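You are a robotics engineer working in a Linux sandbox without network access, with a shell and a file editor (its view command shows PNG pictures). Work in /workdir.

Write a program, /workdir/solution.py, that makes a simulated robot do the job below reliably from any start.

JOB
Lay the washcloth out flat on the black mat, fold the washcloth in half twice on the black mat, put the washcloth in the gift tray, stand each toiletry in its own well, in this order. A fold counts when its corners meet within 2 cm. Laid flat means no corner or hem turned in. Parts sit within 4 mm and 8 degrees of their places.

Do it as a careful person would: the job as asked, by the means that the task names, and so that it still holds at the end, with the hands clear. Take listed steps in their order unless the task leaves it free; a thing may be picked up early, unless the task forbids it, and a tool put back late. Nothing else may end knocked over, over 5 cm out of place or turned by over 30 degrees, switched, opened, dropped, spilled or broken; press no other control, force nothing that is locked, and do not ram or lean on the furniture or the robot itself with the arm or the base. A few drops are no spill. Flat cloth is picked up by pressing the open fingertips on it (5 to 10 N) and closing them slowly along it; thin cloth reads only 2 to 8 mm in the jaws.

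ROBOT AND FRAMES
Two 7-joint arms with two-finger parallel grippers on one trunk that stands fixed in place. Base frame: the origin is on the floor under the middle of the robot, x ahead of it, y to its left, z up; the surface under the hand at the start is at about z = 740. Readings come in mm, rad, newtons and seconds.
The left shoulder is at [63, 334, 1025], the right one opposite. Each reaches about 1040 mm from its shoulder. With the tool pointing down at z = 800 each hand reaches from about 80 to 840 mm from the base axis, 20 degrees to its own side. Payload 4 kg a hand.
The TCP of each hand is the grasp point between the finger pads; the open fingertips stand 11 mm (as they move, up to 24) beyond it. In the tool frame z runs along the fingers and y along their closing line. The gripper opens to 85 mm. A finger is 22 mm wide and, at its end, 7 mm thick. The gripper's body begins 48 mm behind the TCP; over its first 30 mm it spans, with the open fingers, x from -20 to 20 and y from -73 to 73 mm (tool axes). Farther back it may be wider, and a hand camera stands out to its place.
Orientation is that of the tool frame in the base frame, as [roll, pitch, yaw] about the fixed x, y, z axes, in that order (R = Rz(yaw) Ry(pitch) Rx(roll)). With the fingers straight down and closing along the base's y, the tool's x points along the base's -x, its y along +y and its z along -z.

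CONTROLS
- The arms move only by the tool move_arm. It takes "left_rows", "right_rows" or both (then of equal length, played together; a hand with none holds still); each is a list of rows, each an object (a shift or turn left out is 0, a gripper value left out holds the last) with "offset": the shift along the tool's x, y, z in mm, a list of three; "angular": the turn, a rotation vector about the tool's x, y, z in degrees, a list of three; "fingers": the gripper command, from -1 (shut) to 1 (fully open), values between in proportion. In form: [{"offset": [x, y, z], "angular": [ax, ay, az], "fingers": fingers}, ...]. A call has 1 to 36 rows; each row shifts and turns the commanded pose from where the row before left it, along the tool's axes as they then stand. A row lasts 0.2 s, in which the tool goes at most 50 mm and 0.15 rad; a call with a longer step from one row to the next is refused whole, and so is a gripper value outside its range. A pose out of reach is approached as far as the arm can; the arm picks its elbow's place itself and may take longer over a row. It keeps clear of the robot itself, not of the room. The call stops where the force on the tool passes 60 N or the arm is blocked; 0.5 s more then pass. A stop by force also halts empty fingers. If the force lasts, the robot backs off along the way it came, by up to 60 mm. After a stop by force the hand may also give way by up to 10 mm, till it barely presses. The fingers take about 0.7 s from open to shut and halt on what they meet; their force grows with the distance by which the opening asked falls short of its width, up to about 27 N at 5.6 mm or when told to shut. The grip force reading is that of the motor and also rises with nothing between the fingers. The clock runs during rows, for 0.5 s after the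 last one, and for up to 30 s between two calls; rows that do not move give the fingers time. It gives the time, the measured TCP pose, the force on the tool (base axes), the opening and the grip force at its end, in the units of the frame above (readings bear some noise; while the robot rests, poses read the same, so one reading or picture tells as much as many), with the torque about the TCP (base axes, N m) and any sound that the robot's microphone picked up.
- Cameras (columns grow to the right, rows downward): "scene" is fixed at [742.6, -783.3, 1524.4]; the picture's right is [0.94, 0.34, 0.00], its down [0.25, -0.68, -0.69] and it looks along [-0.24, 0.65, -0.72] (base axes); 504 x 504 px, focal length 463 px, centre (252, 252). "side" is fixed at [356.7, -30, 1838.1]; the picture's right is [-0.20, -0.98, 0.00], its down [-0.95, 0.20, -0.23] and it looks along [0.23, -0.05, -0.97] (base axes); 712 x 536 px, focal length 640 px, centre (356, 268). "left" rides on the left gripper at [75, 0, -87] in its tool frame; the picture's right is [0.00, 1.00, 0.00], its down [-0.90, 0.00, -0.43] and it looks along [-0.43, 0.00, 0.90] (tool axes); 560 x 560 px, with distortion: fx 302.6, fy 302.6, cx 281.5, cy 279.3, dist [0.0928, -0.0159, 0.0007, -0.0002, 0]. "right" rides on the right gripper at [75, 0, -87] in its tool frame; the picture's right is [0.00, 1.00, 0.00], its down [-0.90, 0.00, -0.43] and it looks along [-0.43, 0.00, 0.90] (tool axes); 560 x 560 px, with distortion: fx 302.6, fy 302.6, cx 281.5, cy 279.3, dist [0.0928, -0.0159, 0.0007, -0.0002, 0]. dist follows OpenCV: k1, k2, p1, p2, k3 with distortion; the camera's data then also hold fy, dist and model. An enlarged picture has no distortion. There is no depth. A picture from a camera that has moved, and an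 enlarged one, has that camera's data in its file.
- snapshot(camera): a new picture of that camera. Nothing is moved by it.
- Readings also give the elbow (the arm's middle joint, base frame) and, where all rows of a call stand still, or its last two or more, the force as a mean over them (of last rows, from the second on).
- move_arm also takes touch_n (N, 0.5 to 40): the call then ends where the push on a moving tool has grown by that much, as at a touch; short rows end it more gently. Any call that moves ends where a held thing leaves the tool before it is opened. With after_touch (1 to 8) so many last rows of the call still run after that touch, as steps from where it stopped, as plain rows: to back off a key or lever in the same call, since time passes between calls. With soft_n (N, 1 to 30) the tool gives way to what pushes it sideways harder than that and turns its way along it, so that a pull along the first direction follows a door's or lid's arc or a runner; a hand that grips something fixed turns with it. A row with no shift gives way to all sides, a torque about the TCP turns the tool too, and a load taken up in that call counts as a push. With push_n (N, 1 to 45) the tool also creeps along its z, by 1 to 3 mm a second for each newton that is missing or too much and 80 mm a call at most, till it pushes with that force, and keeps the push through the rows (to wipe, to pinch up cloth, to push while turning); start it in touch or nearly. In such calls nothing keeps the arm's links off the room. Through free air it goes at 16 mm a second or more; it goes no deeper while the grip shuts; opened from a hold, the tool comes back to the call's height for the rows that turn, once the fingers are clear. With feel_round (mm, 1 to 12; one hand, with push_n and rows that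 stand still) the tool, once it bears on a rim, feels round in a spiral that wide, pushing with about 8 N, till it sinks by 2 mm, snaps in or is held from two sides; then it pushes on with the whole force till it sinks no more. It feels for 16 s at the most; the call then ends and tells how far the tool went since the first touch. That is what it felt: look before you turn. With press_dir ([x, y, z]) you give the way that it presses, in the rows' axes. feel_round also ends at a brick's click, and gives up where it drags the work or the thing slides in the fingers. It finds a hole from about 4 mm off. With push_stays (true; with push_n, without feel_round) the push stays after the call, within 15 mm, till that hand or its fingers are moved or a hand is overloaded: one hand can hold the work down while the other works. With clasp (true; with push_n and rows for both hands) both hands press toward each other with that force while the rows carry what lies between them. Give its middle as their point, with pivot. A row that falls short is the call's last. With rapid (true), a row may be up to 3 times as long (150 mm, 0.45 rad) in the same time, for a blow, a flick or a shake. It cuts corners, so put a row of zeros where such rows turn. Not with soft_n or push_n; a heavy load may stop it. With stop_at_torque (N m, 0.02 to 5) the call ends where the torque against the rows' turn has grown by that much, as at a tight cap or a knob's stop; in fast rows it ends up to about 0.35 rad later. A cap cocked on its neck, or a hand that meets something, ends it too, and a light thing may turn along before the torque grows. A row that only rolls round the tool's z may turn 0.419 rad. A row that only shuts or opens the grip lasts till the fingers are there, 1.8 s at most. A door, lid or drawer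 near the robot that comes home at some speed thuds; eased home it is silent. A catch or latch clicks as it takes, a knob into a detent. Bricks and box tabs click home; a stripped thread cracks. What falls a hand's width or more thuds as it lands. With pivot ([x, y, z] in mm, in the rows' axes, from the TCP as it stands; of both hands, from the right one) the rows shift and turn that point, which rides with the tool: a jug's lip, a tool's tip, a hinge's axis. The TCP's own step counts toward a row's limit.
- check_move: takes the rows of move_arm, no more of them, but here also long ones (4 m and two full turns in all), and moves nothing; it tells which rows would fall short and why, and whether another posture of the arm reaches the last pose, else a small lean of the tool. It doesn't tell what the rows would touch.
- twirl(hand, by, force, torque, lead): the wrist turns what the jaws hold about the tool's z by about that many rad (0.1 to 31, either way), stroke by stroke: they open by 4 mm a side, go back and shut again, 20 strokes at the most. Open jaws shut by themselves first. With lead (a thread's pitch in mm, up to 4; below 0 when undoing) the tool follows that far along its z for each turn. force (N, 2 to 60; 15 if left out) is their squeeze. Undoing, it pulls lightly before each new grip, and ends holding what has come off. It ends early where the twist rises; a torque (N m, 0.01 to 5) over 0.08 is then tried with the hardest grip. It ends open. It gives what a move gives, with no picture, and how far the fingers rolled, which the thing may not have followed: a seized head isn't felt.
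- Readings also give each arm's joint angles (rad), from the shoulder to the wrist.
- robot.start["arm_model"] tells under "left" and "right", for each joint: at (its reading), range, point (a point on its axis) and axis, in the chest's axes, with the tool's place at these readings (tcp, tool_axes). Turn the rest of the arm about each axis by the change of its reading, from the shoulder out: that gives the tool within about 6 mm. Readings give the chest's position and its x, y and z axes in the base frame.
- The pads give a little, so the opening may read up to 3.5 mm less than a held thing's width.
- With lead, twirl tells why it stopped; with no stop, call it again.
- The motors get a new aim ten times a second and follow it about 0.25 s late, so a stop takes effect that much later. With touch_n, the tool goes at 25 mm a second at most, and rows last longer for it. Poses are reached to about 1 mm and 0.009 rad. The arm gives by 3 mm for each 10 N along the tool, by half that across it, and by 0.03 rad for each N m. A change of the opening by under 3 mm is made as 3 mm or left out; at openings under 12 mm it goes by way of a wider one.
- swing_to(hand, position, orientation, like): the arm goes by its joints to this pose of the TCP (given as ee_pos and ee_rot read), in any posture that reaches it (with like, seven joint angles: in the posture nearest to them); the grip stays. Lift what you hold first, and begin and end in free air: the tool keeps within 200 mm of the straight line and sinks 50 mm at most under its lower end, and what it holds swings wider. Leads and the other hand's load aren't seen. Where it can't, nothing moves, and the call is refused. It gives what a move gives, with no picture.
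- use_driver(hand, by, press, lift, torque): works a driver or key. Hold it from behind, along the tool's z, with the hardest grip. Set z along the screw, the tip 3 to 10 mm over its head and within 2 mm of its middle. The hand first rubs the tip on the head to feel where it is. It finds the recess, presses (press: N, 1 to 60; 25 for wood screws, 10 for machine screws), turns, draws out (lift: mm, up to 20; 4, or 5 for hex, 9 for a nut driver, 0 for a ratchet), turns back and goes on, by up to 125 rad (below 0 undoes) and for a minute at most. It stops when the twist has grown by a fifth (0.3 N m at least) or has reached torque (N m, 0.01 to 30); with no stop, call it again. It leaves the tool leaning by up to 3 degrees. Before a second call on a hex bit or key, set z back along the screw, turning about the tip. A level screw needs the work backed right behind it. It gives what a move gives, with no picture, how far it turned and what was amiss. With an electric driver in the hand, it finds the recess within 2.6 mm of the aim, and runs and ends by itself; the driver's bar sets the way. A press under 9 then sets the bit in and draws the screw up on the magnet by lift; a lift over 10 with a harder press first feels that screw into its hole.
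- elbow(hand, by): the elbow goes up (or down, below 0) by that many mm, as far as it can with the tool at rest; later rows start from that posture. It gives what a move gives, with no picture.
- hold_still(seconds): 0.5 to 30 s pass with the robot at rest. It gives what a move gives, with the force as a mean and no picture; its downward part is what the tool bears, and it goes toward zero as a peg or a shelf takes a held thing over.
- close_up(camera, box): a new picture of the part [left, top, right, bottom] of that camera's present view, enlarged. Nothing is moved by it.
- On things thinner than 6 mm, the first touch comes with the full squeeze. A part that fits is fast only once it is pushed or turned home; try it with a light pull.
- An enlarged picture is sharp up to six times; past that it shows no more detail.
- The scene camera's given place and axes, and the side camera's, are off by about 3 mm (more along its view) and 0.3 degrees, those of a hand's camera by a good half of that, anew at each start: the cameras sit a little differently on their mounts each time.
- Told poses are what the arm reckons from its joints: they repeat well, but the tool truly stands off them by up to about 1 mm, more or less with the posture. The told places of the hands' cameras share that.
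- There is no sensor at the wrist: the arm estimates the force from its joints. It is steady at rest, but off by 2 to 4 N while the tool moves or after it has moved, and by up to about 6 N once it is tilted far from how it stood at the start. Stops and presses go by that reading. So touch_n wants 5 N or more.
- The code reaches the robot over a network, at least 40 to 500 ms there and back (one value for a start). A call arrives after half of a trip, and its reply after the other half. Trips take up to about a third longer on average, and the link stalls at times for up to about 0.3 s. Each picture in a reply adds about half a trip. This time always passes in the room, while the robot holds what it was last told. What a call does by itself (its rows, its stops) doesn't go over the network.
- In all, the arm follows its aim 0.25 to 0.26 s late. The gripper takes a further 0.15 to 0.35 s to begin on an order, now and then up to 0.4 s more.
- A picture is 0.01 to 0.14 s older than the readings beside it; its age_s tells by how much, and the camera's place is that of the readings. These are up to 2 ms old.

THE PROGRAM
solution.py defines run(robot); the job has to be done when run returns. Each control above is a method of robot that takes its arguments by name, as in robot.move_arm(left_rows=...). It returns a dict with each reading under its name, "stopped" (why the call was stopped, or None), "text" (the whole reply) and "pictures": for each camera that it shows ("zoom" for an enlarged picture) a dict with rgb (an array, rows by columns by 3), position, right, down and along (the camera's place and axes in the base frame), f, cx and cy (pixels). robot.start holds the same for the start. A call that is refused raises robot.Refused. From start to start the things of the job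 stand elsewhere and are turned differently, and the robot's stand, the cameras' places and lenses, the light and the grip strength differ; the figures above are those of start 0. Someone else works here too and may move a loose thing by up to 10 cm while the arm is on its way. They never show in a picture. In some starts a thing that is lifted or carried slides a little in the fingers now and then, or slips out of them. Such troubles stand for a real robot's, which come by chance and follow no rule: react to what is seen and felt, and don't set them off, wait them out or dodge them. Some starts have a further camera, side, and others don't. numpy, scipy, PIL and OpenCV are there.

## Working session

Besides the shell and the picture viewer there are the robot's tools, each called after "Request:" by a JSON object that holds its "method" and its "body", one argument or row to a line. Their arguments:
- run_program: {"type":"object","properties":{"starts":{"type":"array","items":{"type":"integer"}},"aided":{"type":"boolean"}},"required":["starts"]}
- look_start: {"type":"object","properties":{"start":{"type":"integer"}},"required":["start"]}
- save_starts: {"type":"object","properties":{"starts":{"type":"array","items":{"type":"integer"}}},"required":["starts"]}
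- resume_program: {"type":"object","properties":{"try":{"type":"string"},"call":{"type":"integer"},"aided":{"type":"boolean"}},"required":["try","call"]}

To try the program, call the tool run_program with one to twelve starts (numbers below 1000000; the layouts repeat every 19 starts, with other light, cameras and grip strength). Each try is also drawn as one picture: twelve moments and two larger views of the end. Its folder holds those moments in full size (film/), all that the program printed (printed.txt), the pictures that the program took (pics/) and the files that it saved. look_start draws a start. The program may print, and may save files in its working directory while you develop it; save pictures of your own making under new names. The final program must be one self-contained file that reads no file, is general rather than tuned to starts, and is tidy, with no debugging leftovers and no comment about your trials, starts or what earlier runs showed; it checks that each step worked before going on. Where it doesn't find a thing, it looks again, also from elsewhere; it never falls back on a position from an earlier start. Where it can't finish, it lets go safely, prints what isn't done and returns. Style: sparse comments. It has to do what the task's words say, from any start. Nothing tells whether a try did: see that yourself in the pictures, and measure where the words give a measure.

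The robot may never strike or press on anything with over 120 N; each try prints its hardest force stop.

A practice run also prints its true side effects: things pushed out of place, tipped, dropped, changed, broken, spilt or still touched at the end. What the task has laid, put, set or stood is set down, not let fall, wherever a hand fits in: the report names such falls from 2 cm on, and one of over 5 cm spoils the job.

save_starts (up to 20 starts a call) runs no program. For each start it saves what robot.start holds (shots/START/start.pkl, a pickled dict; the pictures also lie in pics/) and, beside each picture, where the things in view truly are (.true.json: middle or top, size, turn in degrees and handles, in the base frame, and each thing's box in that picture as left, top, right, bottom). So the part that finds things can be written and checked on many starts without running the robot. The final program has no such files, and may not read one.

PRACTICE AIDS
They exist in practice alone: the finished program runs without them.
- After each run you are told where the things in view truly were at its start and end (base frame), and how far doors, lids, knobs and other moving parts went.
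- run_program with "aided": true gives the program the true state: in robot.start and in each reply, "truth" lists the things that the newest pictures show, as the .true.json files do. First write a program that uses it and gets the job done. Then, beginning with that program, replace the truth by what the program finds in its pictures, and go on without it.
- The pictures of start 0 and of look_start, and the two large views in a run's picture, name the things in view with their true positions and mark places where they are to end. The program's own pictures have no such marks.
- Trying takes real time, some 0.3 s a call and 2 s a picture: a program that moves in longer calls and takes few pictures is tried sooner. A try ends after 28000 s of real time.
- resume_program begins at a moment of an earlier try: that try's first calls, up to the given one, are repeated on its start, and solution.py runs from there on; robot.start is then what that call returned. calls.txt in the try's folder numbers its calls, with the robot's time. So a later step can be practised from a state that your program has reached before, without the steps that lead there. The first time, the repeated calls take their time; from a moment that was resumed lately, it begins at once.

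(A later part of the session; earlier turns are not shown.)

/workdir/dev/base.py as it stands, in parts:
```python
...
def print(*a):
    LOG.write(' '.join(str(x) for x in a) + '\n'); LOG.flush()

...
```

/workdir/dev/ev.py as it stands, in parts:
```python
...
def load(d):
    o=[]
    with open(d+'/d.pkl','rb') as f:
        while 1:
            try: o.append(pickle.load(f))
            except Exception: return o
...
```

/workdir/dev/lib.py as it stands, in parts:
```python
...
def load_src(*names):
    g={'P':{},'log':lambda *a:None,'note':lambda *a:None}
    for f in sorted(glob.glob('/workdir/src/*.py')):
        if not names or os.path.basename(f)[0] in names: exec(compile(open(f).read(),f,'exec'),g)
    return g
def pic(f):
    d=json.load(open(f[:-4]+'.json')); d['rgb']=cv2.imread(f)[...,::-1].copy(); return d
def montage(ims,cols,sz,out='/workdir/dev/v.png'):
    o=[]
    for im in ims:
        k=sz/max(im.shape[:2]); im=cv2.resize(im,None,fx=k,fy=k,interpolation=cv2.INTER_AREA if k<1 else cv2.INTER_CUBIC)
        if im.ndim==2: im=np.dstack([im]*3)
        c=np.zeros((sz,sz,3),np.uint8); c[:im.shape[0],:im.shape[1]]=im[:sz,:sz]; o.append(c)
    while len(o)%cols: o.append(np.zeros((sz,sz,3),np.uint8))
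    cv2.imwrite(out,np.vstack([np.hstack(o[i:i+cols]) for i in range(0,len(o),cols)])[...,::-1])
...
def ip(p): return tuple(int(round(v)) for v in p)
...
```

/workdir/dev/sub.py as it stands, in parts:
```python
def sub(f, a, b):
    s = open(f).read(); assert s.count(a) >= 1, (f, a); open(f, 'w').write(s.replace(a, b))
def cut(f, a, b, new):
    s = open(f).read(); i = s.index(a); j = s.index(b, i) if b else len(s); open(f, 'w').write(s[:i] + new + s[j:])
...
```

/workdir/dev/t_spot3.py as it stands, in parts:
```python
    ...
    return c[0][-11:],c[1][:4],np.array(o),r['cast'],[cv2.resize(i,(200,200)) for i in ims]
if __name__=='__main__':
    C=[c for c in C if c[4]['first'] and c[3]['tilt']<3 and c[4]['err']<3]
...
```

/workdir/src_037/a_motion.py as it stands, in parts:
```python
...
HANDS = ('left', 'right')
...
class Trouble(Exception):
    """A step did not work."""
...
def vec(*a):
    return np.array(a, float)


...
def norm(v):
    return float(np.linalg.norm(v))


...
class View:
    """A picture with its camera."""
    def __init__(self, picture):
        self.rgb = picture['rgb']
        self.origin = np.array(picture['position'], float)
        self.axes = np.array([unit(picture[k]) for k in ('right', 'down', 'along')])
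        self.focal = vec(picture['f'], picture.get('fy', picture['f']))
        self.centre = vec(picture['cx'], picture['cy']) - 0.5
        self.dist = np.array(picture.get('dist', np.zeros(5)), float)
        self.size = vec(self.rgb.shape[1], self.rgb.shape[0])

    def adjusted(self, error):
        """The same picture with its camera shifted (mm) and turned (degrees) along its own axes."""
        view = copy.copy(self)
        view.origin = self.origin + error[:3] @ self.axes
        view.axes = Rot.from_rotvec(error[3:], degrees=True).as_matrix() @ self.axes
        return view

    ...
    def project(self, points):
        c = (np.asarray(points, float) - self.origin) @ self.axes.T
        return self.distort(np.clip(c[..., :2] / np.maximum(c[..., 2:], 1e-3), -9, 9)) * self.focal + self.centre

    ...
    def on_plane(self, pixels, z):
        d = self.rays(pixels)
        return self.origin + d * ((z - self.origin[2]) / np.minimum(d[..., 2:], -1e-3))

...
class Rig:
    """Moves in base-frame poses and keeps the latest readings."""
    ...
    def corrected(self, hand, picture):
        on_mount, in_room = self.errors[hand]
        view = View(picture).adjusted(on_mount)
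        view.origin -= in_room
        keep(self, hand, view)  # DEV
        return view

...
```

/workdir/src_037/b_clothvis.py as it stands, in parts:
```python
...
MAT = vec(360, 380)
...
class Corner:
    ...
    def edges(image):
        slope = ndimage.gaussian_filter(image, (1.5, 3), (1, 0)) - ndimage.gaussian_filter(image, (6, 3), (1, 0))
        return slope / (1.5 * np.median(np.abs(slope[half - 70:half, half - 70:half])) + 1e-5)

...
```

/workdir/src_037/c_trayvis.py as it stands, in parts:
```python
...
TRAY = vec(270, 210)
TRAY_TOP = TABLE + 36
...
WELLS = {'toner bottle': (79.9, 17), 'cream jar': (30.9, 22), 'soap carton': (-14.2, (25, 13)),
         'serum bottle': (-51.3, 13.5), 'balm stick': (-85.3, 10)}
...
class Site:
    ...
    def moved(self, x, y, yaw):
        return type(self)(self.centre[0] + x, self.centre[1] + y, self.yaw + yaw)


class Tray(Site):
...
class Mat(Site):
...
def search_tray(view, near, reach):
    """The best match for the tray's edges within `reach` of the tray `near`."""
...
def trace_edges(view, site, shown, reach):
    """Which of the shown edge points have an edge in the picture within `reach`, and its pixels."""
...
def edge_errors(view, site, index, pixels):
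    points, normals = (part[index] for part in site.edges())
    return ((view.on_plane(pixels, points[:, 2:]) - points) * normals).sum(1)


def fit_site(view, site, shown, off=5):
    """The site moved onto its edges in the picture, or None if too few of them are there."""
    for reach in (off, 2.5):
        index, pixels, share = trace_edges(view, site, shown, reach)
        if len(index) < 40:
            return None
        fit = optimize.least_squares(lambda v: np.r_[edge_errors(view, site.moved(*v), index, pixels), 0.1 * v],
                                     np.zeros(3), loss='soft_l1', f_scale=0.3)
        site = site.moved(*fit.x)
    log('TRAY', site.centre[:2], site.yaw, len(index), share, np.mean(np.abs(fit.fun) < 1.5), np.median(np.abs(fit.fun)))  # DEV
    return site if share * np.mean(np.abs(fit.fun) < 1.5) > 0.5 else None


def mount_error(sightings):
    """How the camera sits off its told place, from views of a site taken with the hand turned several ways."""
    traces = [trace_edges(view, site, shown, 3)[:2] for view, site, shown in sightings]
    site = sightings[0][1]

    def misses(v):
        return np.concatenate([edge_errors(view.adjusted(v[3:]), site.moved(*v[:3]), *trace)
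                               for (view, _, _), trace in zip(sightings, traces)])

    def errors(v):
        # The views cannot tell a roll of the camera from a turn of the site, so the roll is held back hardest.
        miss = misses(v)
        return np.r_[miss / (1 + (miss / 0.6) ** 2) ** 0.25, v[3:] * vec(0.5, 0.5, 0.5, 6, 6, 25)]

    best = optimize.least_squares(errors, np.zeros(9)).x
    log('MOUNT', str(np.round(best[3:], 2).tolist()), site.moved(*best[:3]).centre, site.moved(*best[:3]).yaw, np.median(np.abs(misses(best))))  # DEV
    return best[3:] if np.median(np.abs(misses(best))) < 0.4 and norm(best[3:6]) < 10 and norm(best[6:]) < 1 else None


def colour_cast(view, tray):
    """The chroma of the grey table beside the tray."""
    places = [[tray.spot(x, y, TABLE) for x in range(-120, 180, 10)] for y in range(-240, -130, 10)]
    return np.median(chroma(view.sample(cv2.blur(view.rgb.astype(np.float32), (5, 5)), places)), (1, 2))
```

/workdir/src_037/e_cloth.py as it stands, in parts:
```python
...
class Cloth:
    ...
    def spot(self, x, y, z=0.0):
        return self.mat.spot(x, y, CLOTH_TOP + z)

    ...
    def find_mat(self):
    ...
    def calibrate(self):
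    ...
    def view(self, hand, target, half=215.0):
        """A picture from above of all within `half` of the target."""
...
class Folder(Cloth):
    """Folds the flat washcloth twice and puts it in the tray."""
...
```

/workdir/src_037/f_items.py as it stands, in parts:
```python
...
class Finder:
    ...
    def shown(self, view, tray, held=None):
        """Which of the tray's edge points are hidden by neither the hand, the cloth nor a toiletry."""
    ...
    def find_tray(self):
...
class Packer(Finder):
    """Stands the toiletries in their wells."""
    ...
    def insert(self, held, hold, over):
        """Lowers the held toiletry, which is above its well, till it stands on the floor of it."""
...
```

View /workdir/dev/v.png

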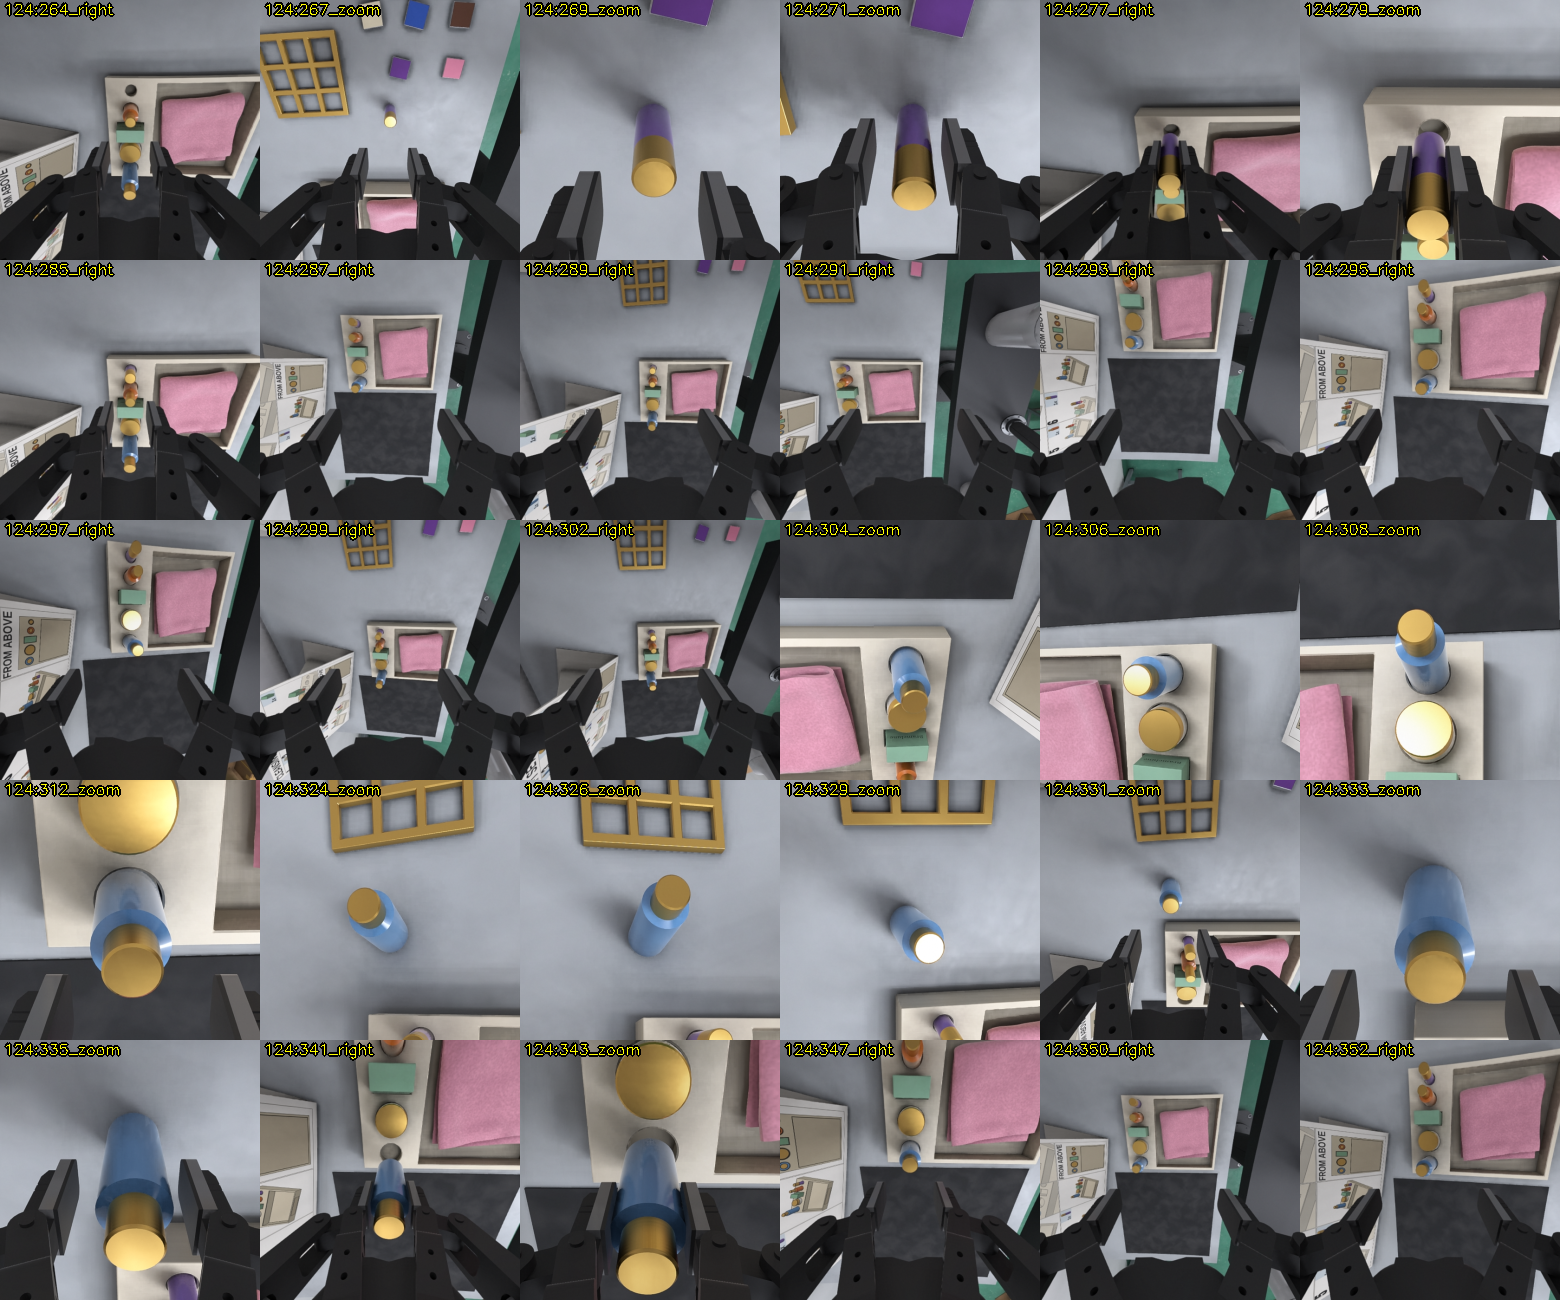

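View /workdir/runs/038_start124/film.png

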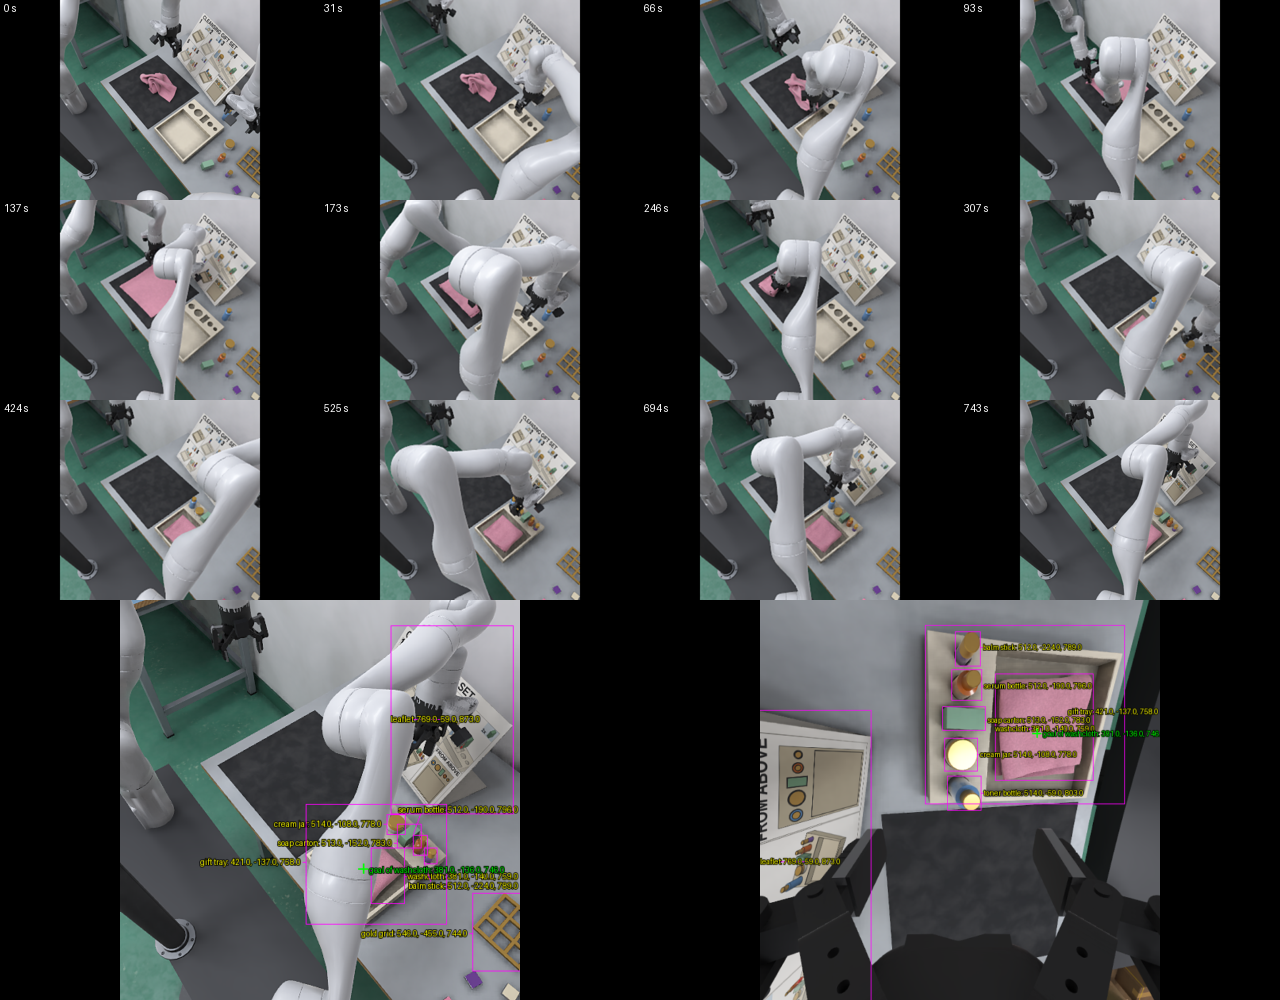

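```bash
cd /workdir && cat dev/t_well.py dev/lib.py; cat runs/038_start124/pics/295_right.json; ls runs/038_start124/pics | grep png | head -16 | tr '\n' ' '
```

```text
from t_jar import *
rows=[]
for d in sorted(glob.glob('/workdir/runs/03[01245-9]_start*')+glob.glob('/workdir/runs/02[678]_start*')):
    if '032_start51' in d: continue
    try: L=open(d+'/log.txt').read().split('\n'); R=recs(d); Fs=files(d)
    except Exception: continue
    n=None
    for i,l in enumerate(L):
        if re.match(r'#\d+ snaps',l): n=int(l.split()[0][1:])
        m=re.match(r'RESULT well (\w+) (\[.*?\]) (\S+) (\S+)',l)
        if m and n in R and R[n]['truth']:
            name=[k for k in PARTS if k[:4]==m[1]][0]
            T={t['name']:t for t in R[n]['truth'] if 'centre' in t}
            if 'gift tray' not in T: continue
            tr=Tray(*T['gift tray']['centre'][:2],T['gift tray']['yaw']+90)
            e=np.array([99,99,99]) if name not in T else T[name]['centre']-tr.spot(WELL_ROW,WELLS[name][0],WELL_FLOOR+PARTS[name][-1][3]/2)
            two=L[i-1].startswith('RESULT well') or L[i+1].startswith('RESULT well')
            rows.append((name,norm(e)<4,two,float(m[3]),float(m[4]),round(norm(eval(m[2])),1),d[-11:],n,np.round(e).tolist(),T.get(name,{}).get('tilt')))
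for n in PARTS:
    for two in (0,1):
        P=sorted(r[3:] for r in rows if r[0]==n and r[1] and r[2]==two); N=sorted(r[3:] for r in rows if r[0]==n and not r[1] and r[2]==two)
        print(n,two,len(P),'low',[p[:5] for p in P[:3]],'maxoff',max(p[2] for p in P),'\n    neg',len(N),N[-3:])
for a,k in ((0.2,0.05),(0.2,0.06),(0.18,0.06),(0.17,0.065)):
    m=lambda r:r[3]-a-k*r[5]
    print(a,k,[(round(m(r),2),r[0][:4],r[3],r[5]) for r in sorted((r for r in rows if r[1]),key=m)[:4]],[(round(m(r),2),r[0][:4],r[3],r[5]) for r in sorted((r for r in rows if not r[1]),key=m)[-4:]])
import json,glob,sys,os
import numpy as np,cv2
def load_src(*names):
    g={'P':{},'log':lambda *a:None,'note':lambda *a:None}
    for f in sorted(glob.glob('/workdir/src/*.py')):
        if not names or os.path.basename(f)[0] in names: exec(compile(open(f).read(),f,'exec'),g)
    return g
def pic(f):
    d=json.load(open(f[:-4]+'.json')); d['rgb']=cv2.imread(f)[...,::-1].copy(); return d
def montage(ims,cols,sz,out='/workdir/dev/v.png'):
    o=[]
    for im in ims:
        k=sz/max(im.shape[:2]); im=cv2.resize(im,None,fx=k,fy=k,interpolation=cv2.INTER_AREA if k<1 else cv2.INTER_CUBIC)
        if im.ndim==2: im=np.dstack([im]*3)
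        c=np.zeros((sz,sz,3),np.uint8); c[:im.shape[0],:im.shape[1]]=im[:sz,:sz]; o.append(c)
    while len(o)%cols: o.append(np.zeros((sz,sz,3),np.uint8))
    cv2.imwrite(out,np.vstack([np.hstack(o[i:i+cols]) for i in range(0,len(o),cols)])[...,::-1])
def label(im,t,p=(4,18),s=0.6,c=(255,255,0)):
    p=tuple(int(v) for v in p); cv2.putText(im,t,p,0,s,(0,0,0),3); cv2.putText(im,t,p,0,s,c,1)
def ip(p): return tuple(int(round(v)) for v in p)
def surveys():
    out=[]
    for d in sorted(glob.glob('/workdir/runs/00[89]_start*')+glob.glob('/workdir/runs/010_start*')):
        try: l=open(d+'/log.txt').read().strip().split('\n')[-1]
        except Exception: continue
        if l.startswith('TRUTH'):
            T={t['name']:t for t in eval(l[6:]) if 'centre' in t}
            out.append((int(d.split('start')[-1]),sorted(glob.glob(d+'/pics/*_right.png'))[-3:],T))
    return sorted(out,key=lambda o:o[0])
{"position": [456.6, -122.7, 1074.7], "right": [-0.9784, 0.0074, -0.2065], "down": [-0.0442, 0.9687, 0.2439], "along": [0.2019, 0.2478, -0.9475], "f": 302.6, "cx": 281.5, "cy": 279.3, "fy": 302.6, "dist": [0.0928, -0.0159, 0.0007, -0.0002, 0], "model": "radial", "age_s": 0.08}000_left.png 000_right.png 000_scene.png 000_side.png 002_left.png 005_left.png 007_left.png 010_left.png 013_right.png 016_right.png 018_right.png 021_right.png 024_right.png 026_right.png 029_zoom.png 031_zoom.png 
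```

```bash
cd /workdir && cat > dev/t_site.py <<'E'
import sys,os,pickle; sys.path.insert(0,'/workdir/dev')
from lib import *
g=load_src(); g['keep']=lambda *a:None; globals().update(g)
st=pickle.load(open('/workdir/shots/0/start.pkl','rb'))
class Robot: start=st
def rig_at(rig,view,w=85):
    known,q,Q=rig.mounts['right']
    R=(np.linalg.inv(known.axes@Q)@view.axes).T; R=Rot.from_matrix(R).as_matrix()
    p=view.origin-R@Q.T@(known.origin-q)
    rig.state.update(right_ee_pos=p.tolist(),right_ee_rot=Rot.from_matrix(R).as_euler('xyz').tolist(),right_width=w)
if __name__=='__main__':
  rig=Rig(Robot); f=Packer(rig); d='/workdir/runs/038_start124/pics/'
  f.tray=Tray(426,-140,0)
  ims=[]
  for n in (13,16,18,21,24,26,158,287,289,291,293,295,297,350,352,354):
    if n==287: f.tray=Tray(421,-137,-1); f.placed=set(WELLS)
    v=View(pic(d+'%03d_right.png'%n)); rig_at(rig,v)
    t=search_tray(v,f.tray,200)
    sh=f.shown(v,t); site=t; out=[]
    for reach in (5,2.5):
        index,pixels,share=trace_edges(v,site,sh,reach)
        fit=optimize.least_squares(lambda x: np.r_[edge_errors(v,site.moved(*x),index,pixels),0.1*x],np.zeros(3),loss='soft_l1',f_scale=0.3)
        site=site.moved(*fit.x); out.append((len(index),round(share,2),round(np.mean(np.abs(fit.fun)<1.5),2)))
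    print(n,t.centre[:2],t.yaw,site.centre[:2].round(1),round(site.yaw,1),out,round(out[1][1]*out[1][2],2))
    if n in (13,287,295,297):
        im=cv2.resize(v.rgb,None,fx=4,fy=4,interpolation=cv2.INTER_CUBIC)
        uv=v.project(site.edges()[0])
        for u in uv[sh]: cv2.circle(im,ip(u*4+1.5),2,(255,0,0),-1)
        for u in pixels: cv2.circle(im,ip(u*4+1.5),2,(0,160,0),-1)
        lo=np.maximum(uv.min(0)*4-40,0).astype(int); hi=(uv.max(0)*4+40).astype(int); ims.append(im[lo[1]:hi[1],lo[0]:hi[0]])
  montage(ims,2,750)
E
python3 dev/t_site.py | sed 's/np.float64//g'
```

```text
13 [ 426. -140.] 0 [ 424.8 -139.8] 0.2 [(442, (0.98), (0.55)), (393, (0.87), (0.69))] 0.6
16 [ 428.5 -140. ] 0 [ 427.7 -142.5] 0.7 [(355, (0.95), (0.51)), (263, (0.71), (0.77))] 0.55
18 [ 431. -140.] 0 [ 429.6 -137.2] -0.6 [(299, (0.98), (0.63)), (255, (0.74), (0.79))] 0.58
21 [ 426.  -137.5] 0 [ 426.3 -137.6] 0.2 [(312, (0.98), (0.46)), (231, (0.69), (0.61))] 0.42
24 [ 428.5 -140. ] 0 [ 427.6 -141.1] 0.5 [(404, (0.98), (0.55)), (319, (0.72), (0.83))] 0.6
26 [ 428.5 -137.5] 0 [ 428.4 -137.3] -0.5 [(367, (0.85), (0.62)), (284, (0.61), (0.84))] 0.51
158 [ 426. -140.] 0 [ 425.9 -141. ] 0.6 [(414, (0.98), (0.57)), (370, (0.76), (0.8))] 0.61
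287 [ 428.5 -139.5] -1 [ 431.7 -141.4] -0.3 [(214, (0.96), (0.62)), (141, (0.49), (0.94))] 0.46
289 [ 431. -142.] -1 [ 432.  -140.4] -0.0 [(216, (0.95), (0.48)), (223, (0.81), (0.69))] 0.56
291 [ 428.5 -142. ] -1 [ 426.3 -142.1] -0.3 [(191, (0.96), (0.57)), (172, (0.62), (0.79))] 0.49
293 [ 428.5 -139.5] 1 [ 431.9 -140. ] -0.2 [(123, (0.88), (0.74)), (113, (0.66), (0.92))] 0.61
295 [ 428.5 -139.5] 1 [ 428.1 -142.4] -0.2 [(160, (0.86), (0.53)), (101, (0.54), (0.99))] 0.53
297 [ 433.5 -139.5] -1 [ 435.6 -141.4] -0.3 [(290, (0.96), (0.36)), (177, (0.52), (0.81))] 0.42
350 [ 431. -142.] -1 [ 431.8 -141.9] -0.1 [(213, (0.95), (0.63)), (162, (0.56), (0.83))] 0.46
352 [ 428.5 -139.5] 1 [ 429.3 -142. ] -0.2 [(162, (0.86), (0.55)), (134, (0.6), (0.94))] 0.56
354 [ 433.5 -139.5] -1 [ 435.  -138.2] -0.8 [(284, (0.95), (0.4)), (199, (0.59), (0.72))] 0.42
```

View /workdir/dev/v.png

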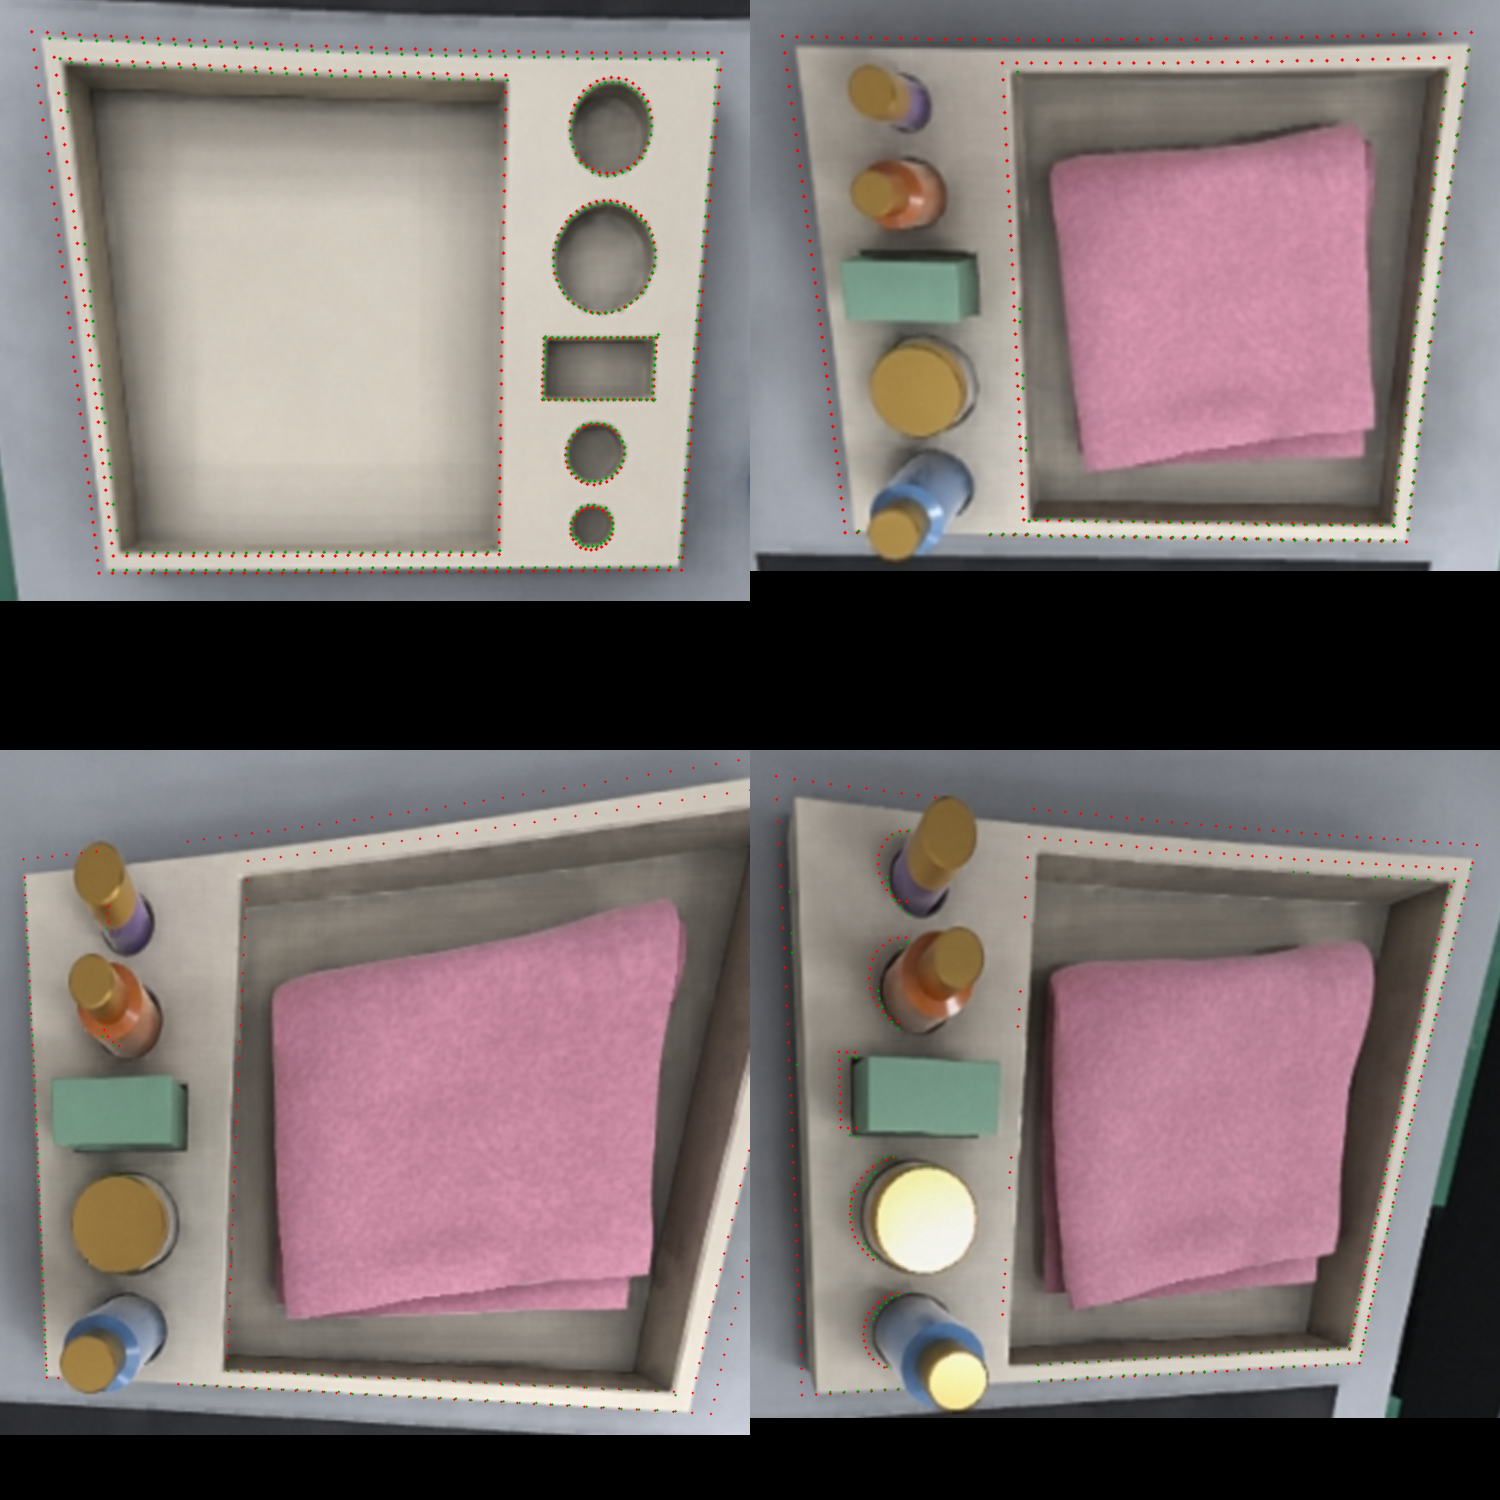

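```bash
cd /workdir && cat > dev/t_site2.py <<'E'
from t_site import *
import copy
def scaled(v,k):
    v=copy.copy(v); v.focal=v.focal*(1+k/100); return v
def one(d):
    rig=Rig(Robot); f=Packer(rig)
    fs=sorted(glob.glob(d+'/pics/*_right.png'))[1:5]; V=[View(pic(x)) for x in fs]
    v=V[0]; c=v.on_plane(v.centre-(0,100),TRAY_TOP)
    site=search_tray(v,Tray(*c[:2],0),200); res=[]
    for focal in (0,1):
      x=np.zeros(10)
      adj=lambda v,x: scaled(v.adjusted(x[3:9]),x[9]*focal)
      for reach in (6,5,3,2.5):
        tr=[]
        for v in V:
            rig_at(rig,v); s=site.moved(*x[:3]); f.tray=s
            tr.append(trace_edges(adj(v,x),s,f.shown(v,s),reach)[:2])
        def miss(x): return np.concatenate([edge_errors(adj(v,x),site.moved(*x[:3]),*t) for v,t in zip(V,tr)])
        def err(x):
            m=miss(x); return np.r_[m/(1+(m/0.6)**2)**0.25,x[3:]*vec(.5,.5,.5,6,6,25,1)]
        x=optimize.least_squares(err,x).x
      res.append('%s med %.2f'%(x[3:9+focal].round(2).tolist(),np.median(np.abs(miss(x)))))
    n=len([x for x in glob.glob(d+'/pics/0[0-2]?_right.png')])
    return d[14:],n,round(v.focal[0]),*res
if __name__=='__main__':
    from multiprocessing import Pool
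    for r in Pool(2).imap(one,sorted(glob.glob('/workdir/runs/03[378]_start*'))): print(*r)
E
cd dev; python3 t_site2.py | sed 's/, /,/g'
```

```text
033_start53 5 303 [0.06,0.21,-0.9,0.06,-0.31,-0.0] med 0.19 [0.08,0.36,-1.38,0.03,-0.31,-0.0,0.2] med 0.19
033_start54 5 303 [-1.82,2.19,0.43,0.16,-0.13,-0.01] med 0.20 [-1.85,2.24,0.26,0.15,-0.14,-0.01,0.07] med 0.20
033_start55 5 303 [-1.81,0.06,-3.61,-0.08,0.09,-0.01] med 0.20 [-1.79,-0.05,-3.25,-0.06,0.1,-0.01,-0.15] med 0.20
033_start56 5 303 [-0.13,1.48,-1.68,-0.44,-0.07,0.02] med 0.20 [-0.12,1.56,-1.98,-0.45,-0.07,0.02,0.12] med 0.20
033_start57 5 303 [1.58,3.11,-4.75,-0.21,-0.17,-0.05] med 0.21 [1.58,3.07,-4.62,-0.21,-0.17,-0.05,-0.05] med 0.20
033_start58 5 303 [-1.6,3.16,-1.41,-0.06,-0.04,0.01] med 0.19 [-1.59,3.32,-1.9,-0.09,-0.04,0.01,0.21] med 0.19
033_start59 5 303 [2.15,2.56,-0.91,0.09,-0.02,-0.0] med 0.20 [2.16,2.65,-1.17,0.07,-0.02,-0.0,0.11] med 0.20
033_start60 5 303 [-2.98,0.55,1.49,-0.34,-0.02,0.02] med 0.19 [-2.99,0.62,1.22,-0.35,-0.02,0.02,0.11] med 0.19
033_start61 5 303 [-2.38,-0.27,0.29,-0.03,0.05,0.02] med 0.28 [-2.37,-0.33,0.47,-0.02,0.05,0.02,-0.07] med 0.23
033_start62 5 303 [0.15,1.54,-2.12,-0.11,0.05,0.01] med 0.19 [0.15,1.46,-1.9,-0.1,0.05,0.01,-0.09] med 0.19
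033_start63 5 303 [0.12,2.25,0.72,-0.07,-0.04,0.01] med 0.20 [0.14,2.3,0.57,-0.08,-0.04,0.02,0.07] med 0.20
033_start64 5 303 [1.68,1.34,1.51,-0.12,-0.06,0.02] med 0.19 [1.66,1.32,1.59,-0.11,-0.06,0.02,-0.03] med 0.18
037_start110 5 303 [0.54,1.1,0.06,-0.23,0.04,0.01] med 0.19 [0.54,1.06,0.22,-0.22,0.04,0.01,-0.07] med 0.20
037_start111 5 303 [0.71,0.76,4.2,-0.27,0.14,0.06] med 0.21 [0.71,0.63,4.62,-0.25,0.14,0.06,-0.18] med 0.21
037_start112 5 303 [-0.82,0.56,-2.67,0.12,-0.25,-0.01] med 0.19 [-0.83,0.58,-2.77,0.11,-0.25,-0.01,0.04] med 0.19
037_start113 5 303 [-1.84,1.3,-3.47,-0.28,0.09,-0.02] med 0.20 [-1.83,1.16,-2.95,-0.25,0.09,-0.01,-0.21] med 0.19
037_start114 5 303 [-1.63,0.74,-4.36,-0.11,0.11,-0.0] med 0.18 [-1.61,0.68,-4.07,-0.1,0.12,-0.0,-0.12] med 0.18
037_start115 5 303 [0.26,-1.07,0.44,-0.09,0.26,0.01] med 0.20 [0.25,-1.1,0.6,-0.08,0.26,0.01,-0.06] med 0.20
037_start116 5 303 [0.95,1.77,0.06,-0.34,-0.07,0.01] med 0.20 [0.96,1.78,0.03,-0.34,-0.07,0.01,0.02] med 0.19
037_start117 5 303 [-0.39,-0.05,-1.03,-0.11,-0.14,0.01] med 0.19 [-0.37,-0.06,-0.93,-0.1,-0.14,0.01,-0.03] med 0.18
037_start118 5 303 [-1.28,0.26,-6.18,0.0,-0.08,0.0] med 0.20 [-1.27,0.32,-6.4,-0.01,-0.08,0.0,0.09] med 0.20
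037_start119 5 303 [-1.22,0.24,-1.95,-0.01,-0.1,-0.02] med 0.20 [-1.22,0.34,-2.33,-0.03,-0.1,-0.02,0.16] med 0.19
037_start120 5 303 [-1.38,0.84,1.18,-0.14,-0.02,0.01] med 0.19 [-1.38,0.79,1.36,-0.13,-0.02,0.01,-0.08] med 0.17
037_start121 5 303 [-0.13,1.27,-1.28,0.14,0.09,-0.0] med 0.20 [-0.11,1.56,-2.25,0.08,0.09,0.0,0.4] med 0.20
038_start122 5 303 [1.03,2.09,-3.05,0.07,0.15,0.01] med 0.19 [1.03,2.1,-3.07,0.07,0.15,0.01,0.01] med 0.20
038_start123 5 303 [1.8,-0.65,-0.76,0.02,0.17,0.0] med 0.21 [1.83,-0.8,-0.07,0.05,0.17,0.01,-0.27] med 0.20
038_start124 7 303 [0.03,3.08,-6.15,-0.11,-0.15,-0.01] med 0.20 [0.05,3.23,-6.68,-0.14,-0.15,-0.01,0.22] med 0.20
038_start125 5 303 [0.24,2.92,-1.21,-0.14,-0.19,-0.04] med 0.22 [0.25,2.78,-0.74,-0.11,-0.19,-0.04,-0.2] med 0.22
038_start126 5 303 [0.21,0.67,0.63,0.03,-0.08,-0.0] med 0.20 [0.23,0.92,-0.24,-0.02,-0.08,-0.0,0.36] med 0.20
038_start127 5 303 [-0.63,0.13,-2.62,-0.04,-0.03,-0.01] med 0.20 [-0.65,0.16,-2.79,-0.05,-0.03,-0.01,0.06] med 0.19
038_start128 5 303 [2.04,-0.2,-2.33,-0.03,0.28,0.02] med 0.18 [2.05,-0.16,-2.38,-0.03,0.28,0.02,0.03] med 0.18
038_start134 5 303 [1.01,-0.16,-5.15,0.01,0.1,0.0] med 0.19 [1.0,-0.13,-5.27,0.01,0.1,0.0,0.05] med 0.19
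038_start142 5 303 [0.63,1.21,-4.1,-0.1,0.09,-0.01] med 0.22 [0.62,1.32,-4.4,-0.12,0.09,-0.01,0.12] med 0.21
038_start147 5 303 [-0.29,0.01,-0.34,-0.0,-0.14,-0.01] med 0.21 [-0.35,0.41,-1.56,-0.08,-0.15,-0.01,0.51] med 0.20
038_start167 5 303 [1.17,1.79,2.04,0.1,-0.03,0.03] med 0.20 [1.17,1.89,1.7,0.08,-0.03,0.03,0.14] med 0.20
038_start213 5 303 [-0.26,2.84,0.69,0.17,0.09,-0.01] med 0.21 [-0.28,2.86,0.61,0.16,0.09,-0.01,0.04] med 0.21
```

```bash
cd /workdir/dev && cat > t_cal3.py <<'E'
from t_site import *
def rig_to(rig,hand,view,w=85):
    known,q,Q=rig.mounts[hand]
    R=(np.linalg.inv(known.axes@Q)@view.axes).T; R=Rot.from_matrix(R).as_matrix()
    p=view.origin-R@Q.T@(known.origin-q)
    rig.state.update({hand+'_ee_pos':p.tolist(),hand+'_ee_rot':Rot.from_matrix(R).as_euler('xyz').tolist(),hand+'_width':w})
def one(d):
  out=[]
  for hand in HANDS:
    row=[]
    for dz in (0,-5,7):
        rig=Rig(Robot); f=Packer(rig); c=Folder(rig,f)
        fs=[x for x in sorted(glob.glob(d+f'/pics/*_{hand}.png'))[1:5]]
        def snap(h):
            if not fs: raise Trouble('out')
            p=pic(fs.pop(0)); rig_to(rig,h,View(p)); p['position']=np.array(p['position'])-dz*np.array(p['along']); return rig.corrected(h,p)
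        rig.snap=snap; rig.travel=lambda *a,**k:True; rig.rise=lambda *a:None
        try:
            if hand=='left': c.find_mat(); mat=c.mat
            else:
                f.tray=Tray(*mat.spot(0,-(MAT[1]+TRAY[1])/2,0)[:2],mat.yaw); f.find_tray(); f.calibrate()
        except Trouble as t: pass
        e=rig.errors[hand][0]
        row.append('FAIL' if not e.any() else ('%.1f'%(e[2]-dz) if dz else str(e.round(2).tolist()).replace(' ','')))
    out.append(hand[0]+' '+' '.join(row))
  return d[14:],*out
if __name__=='__main__':
    from multiprocessing import Pool
    for r in Pool(2).imap(one,sorted(glob.glob('/workdir/runs/03[378]_start*'))): print(*r)
E
python3 t_cal3.py > /tmp/cal_old.txt; cat /tmp/cal_old.txt
```

```text
033_start53 l FAIL FAIL FAIL r [0.6,0.14,-1.06,0.08,-0.18,-0.01] -0.6 -1.3
033_start54 l FAIL 4.5 FAIL r [-1.52,2.12,0.35,0.19,-0.06,-0.0] 0.4 -0.2
033_start55 l [0.14,-1.38,0.92,0.16,0.08,0.0] 0.9 FAIL r [-2.12,-0.48,-3.56,0.04,0.02,-0.0] FAIL -3.6
033_start56 l [0.26,-0.68,0.04,0.08,0.09,0.0] FAIL -0.0 r [0.43,0.64,-1.71,-0.24,0.07,0.0] -1.5 -2.0
033_start57 l FAIL FAIL FAIL r [0.99,1.79,-4.84,0.1,-0.31,-0.01] FAIL -4.8
033_start58 l [0.56,0.16,-1.83,0.02,-0.16,-0.0] FAIL FAIL r [-1.14,3.13,-1.52,-0.05,0.07,0.0] -1.3 -1.6
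033_start59 l [-1.34,-0.37,-1.39,0.11,0.04,0.0] FAIL -1.8 r [2.7,2.48,-0.94,0.11,0.11,0.0] FAIL -1.2
033_start60 l [1.26,-0.54,-0.55,-0.02,0.06,0.0] FAIL FAIL r [-2.81,-0.04,1.47,-0.2,0.03,-0.0] 1.5 FAIL
033_start61 l [-1.01,-2.42,-2.7,-0.0,-0.0,0.0] FAIL FAIL r [-2.45,-1.1,0.33,0.16,0.04,-0.0] 0.4 -0.6
033_start62 l [-1.67,0.02,-1.43,-0.11,0.11,0.0] FAIL FAIL r [-0.18,1.85,-2.07,-0.19,-0.03,-0.0] FAIL -2.2
033_start63 l [-1.12,0.08,-3.18,0.01,0.06,-0.0] FAIL FAIL r [0.21,1.87,0.69,0.02,-0.02,0.0] 0.8 0.4
033_start64 l [-0.27,1.49,-0.13,-0.02,0.09,0.0] FAIL FAIL r [1.42,0.98,1.54,-0.03,-0.11,-0.0] 1.7 FAIL
037_start110 l FAIL FAIL FAIL r [0.55,0.68,0.1,-0.13,0.04,0.0] 0.1 -0.3
037_start111 l [-0.61,0.82,-0.48,-0.06,-0.07,-0.0] 0.1 FAIL r [0.25,-0.6,4.22,0.06,0.04,0.0] 4.3 FAIL
037_start112 l [-2.51,1.2,0.46,0.12,-0.06,-0.0] FAIL FAIL r [-0.14,0.54,-2.73,0.12,-0.08,-0.0] FAIL -2.8
037_start113 l [0.19,0.66,-2.27,0.06,-0.02,-0.0] FAIL FAIL r [-1.95,0.59,-3.38,-0.11,0.06,0.0] FAIL -3.5
037_start114 l FAIL FAIL FAIL r [-1.77,0.5,-4.31,-0.06,0.08,0.0] FAIL -4.4
037_start115 l [-0.5,0.23,0.35,-0.03,-0.08,-0.0] 0.8 FAIL r [-0.26,-0.84,0.55,-0.15,0.13,0.0] 0.6 FAIL
037_start116 l [0.16,-0.76,-0.32,0.08,-0.01,-0.0] FAIL -0.5 r [1.51,1.15,0.03,-0.2,0.07,0.0] -0.0 -0.5
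037_start117 l [1.37,0.59,-2.8,-0.04,0.13,0.0] FAIL FAIL r [-0.01,-0.61,-1.04,0.02,-0.04,-0.0] -1.1 -1.4
037_start118 l FAIL FAIL -6.6 r [-1.4,0.4,-6.25,-0.03,-0.11,-0.0] FAIL -6.3
037_start119 l [-0.14,0.21,-0.13,0.02,-0.18,-0.0] FAIL FAIL r [-0.32,0.47,-2.01,-0.07,0.12,0.0] -1.7 -2.2
037_start120 l [-1.69,0.92,2.2,0.11,-0.02,-0.0] FAIL FAIL r [-0.96,0.26,1.16,-0.0,0.09,0.0] 1.2 0.5
037_start121 l [0.05,-0.15,-1.14,0.22,-0.1,-0.0] FAIL FAIL r [0.34,1.78,-1.5,0.03,0.2,0.01] FAIL -1.7
038_start122 l [0.14,-0.1,-0.43,0.17,0.08,0.0] FAIL FAIL r [1.02,2.43,-3.08,-0.01,0.14,0.0] FAIL -3.1
038_start123 l [1.55,-0.4,0.08,0.14,-0.01,-0.0] FAIL FAIL r [0.67,-0.82,-0.57,0.06,-0.11,-0.0] -0.5 -0.9
038_start124 l [2.37,2.05,-4.15,0.07,-0.06,-0.0] FAIL -4.5 r FAIL FAIL -6.4
038_start125 l [0.38,-1.26,-2.27,-0.11,-0.19,-0.0] FAIL -3.0 r [-0.23,1.65,-1.09,0.16,-0.3,-0.01] FAIL -1.2
038_start126 l [-0.37,-0.05,0.99,-0.15,-0.2,-0.0] 0.9 FAIL r [0.53,0.89,0.5,-0.02,-0.01,-0.0] 0.6 0.0
038_start127 l FAIL FAIL FAIL r [-0.51,0.3,-2.72,-0.07,-0.0,-0.0] FAIL -2.8
038_start128 l FAIL FAIL FAIL r [1.85,0.12,-2.34,-0.1,0.24,0.01] -1.8 -2.5
038_start134 l [-0.91,-0.48,-0.24,0.09,-0.04,-0.0] 1.4 FAIL r [0.77,0.18,-5.19,-0.06,0.04,0.0] FAIL -5.2
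038_start142 l [-0.72,-0.81,-1.9,-0.06,0.09,0.0] FAIL FAIL r [0.35,0.95,-4.21,-0.03,0.01,-0.0] FAIL -4.2
038_start147 l FAIL FAIL FAIL r [0.31,0.47,-0.63,-0.09,0.01,0.0] -0.5 -0.9
038_start167 l FAIL FAIL FAIL r [1.02,1.31,2.01,0.22,-0.06,-0.0] 2.0 FAIL
038_start213 l [0.18,-0.14,0.99,0.0,-0.03,-0.0] 1.0 FAIL r [-0.24,2.62,0.65,0.22,0.1,0.0] 0.9 0.2
```

```bash
cd /workdir/dev && python3 - <<'E'
from sub import *
sub(A,"""        self.size = vec(self.rgb.shape[1], self.rgb.shape[0])
""","""        self.size = vec(self.rgb.shape[1], self.rgb.shape[0])
        self.calibrated = False
""")
sub(A,"""        view.origin -= in_room
""","""        view.origin -= in_room
        view.calibrated = on_mount.any()
""")
cut(C,"def fit_site(","def colour_cast(",'''def fit_site(view, site, shown, off=5):
    """The site moved onto its edges in the picture, or None if too few of them are there."""
    slack = 0 if view.calibrated else 3
    for reach in (off + slack, 2.5 + slack):
        index, pixels, share = trace_edges(view, site, shown, reach)
        if len(index) < 40:
            return None
        fit = optimize.least_squares(lambda v: np.r_[edge_errors(view, site.moved(*v), index, pixels), 0.1 * v],
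                                     np.zeros(3), loss='soft_l1', f_scale=0.3 + slack / 2)
        site = site.moved(*fit.x)
    return site if share * np.mean(np.abs(fit.fun) < 1.5 + slack) > 0.5 else None


def mount_error(sightings):
    """How the camera sits off its told place, from views of a site taken with the hand turned several ways."""
    traces = [trace_edges(view, site, shown, 6)[:2] for view, site, shown in sightings]
    site = sightings[0][1]

    def misses(v):
        return np.concatenate([edge_errors(view.adjusted(v[3:]), site.moved(*v[:3]), *trace)
                               for (view, _, _), trace in zip(sightings, traces)])

    def errors(v):
        # The views cannot tell a roll of the camera from a turn of the site, so the roll is held back hardest.
        miss = misses(v)
        return np.r_[miss / (1 + (miss / 0.6) ** 2) ** 0.25, v[3:] * vec(0.5, 0.5, 0.5, 6, 6, 25)]

    rough = optimize.least_squares(errors, np.zeros(9)).x
    traces = [trace_edges(view.adjusted(rough[3:]), site.moved(*rough[:3]), shown, 2.5)[:2] for view, _, shown in sightings]
    best = optimize.least_squares(errors, rough).x
    return best[3:] if np.median(np.abs(misses(best))) < 0.4 and norm(best[3:6]) < 15 and norm(best[6:]) < 1 else None


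''')
E
grep -n "def colour_cast" -B3 -A3 ../src/c_trayvis.py; python3 t_cal3.py > /tmp/cal_new.txt; cat /tmp/cal_new.txt
```

```text
138-    return best[3:] if np.median(np.abs(misses(best))) < 0.4 and norm(best[3:6]) < 15 and norm(best[6:]) < 1 else None
139-
140-
141:def colour_cast(view, tray):
142-    """The chroma of the grey table beside the tray."""
143-    places = [[tray.spot(x, y, TABLE) for x in range(-120, 180, 10)] for y in range(-240, -130, 10)]
144-    return np.median(chroma(view.sample(cv2.blur(view.rgb.astype(np.float32), (5, 5)), places)), (1, 2))multiprocessing.pool.RemoteTraceback: 
"""
Traceback (most recent call last):
  File "/workdir/dev/t_cal3.py", line 21, in one
    f.tray=Tray(*mat.spot(0,-(MAT[1]+TRAY[1])/2,0)[:2],mat.yaw); f.find_tray(); f.calibrate()
                 ^^^
UnboundLocalError: cannot access local variable 'mat' where it is not associated with a value
"""

The above exception was the direct cause of the following exception:

Traceback (most recent call last):
  File "/workdir/dev/t_cal3.py", line 29, in <module>
    for r in Pool(2).imap(one,sorted(glob.glob('/workdir/runs/03[378]_start*'))): print(*r)
             ~~~~~~~~~~~~^^^^^^^^^^^^^^^^^^^^^^^^^^^^^^^^^^^^^^^^^^^^^^^^^^^^^^^
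UnboundLocalError: cannot access local variable 'mat' where it is not associated with a value
```

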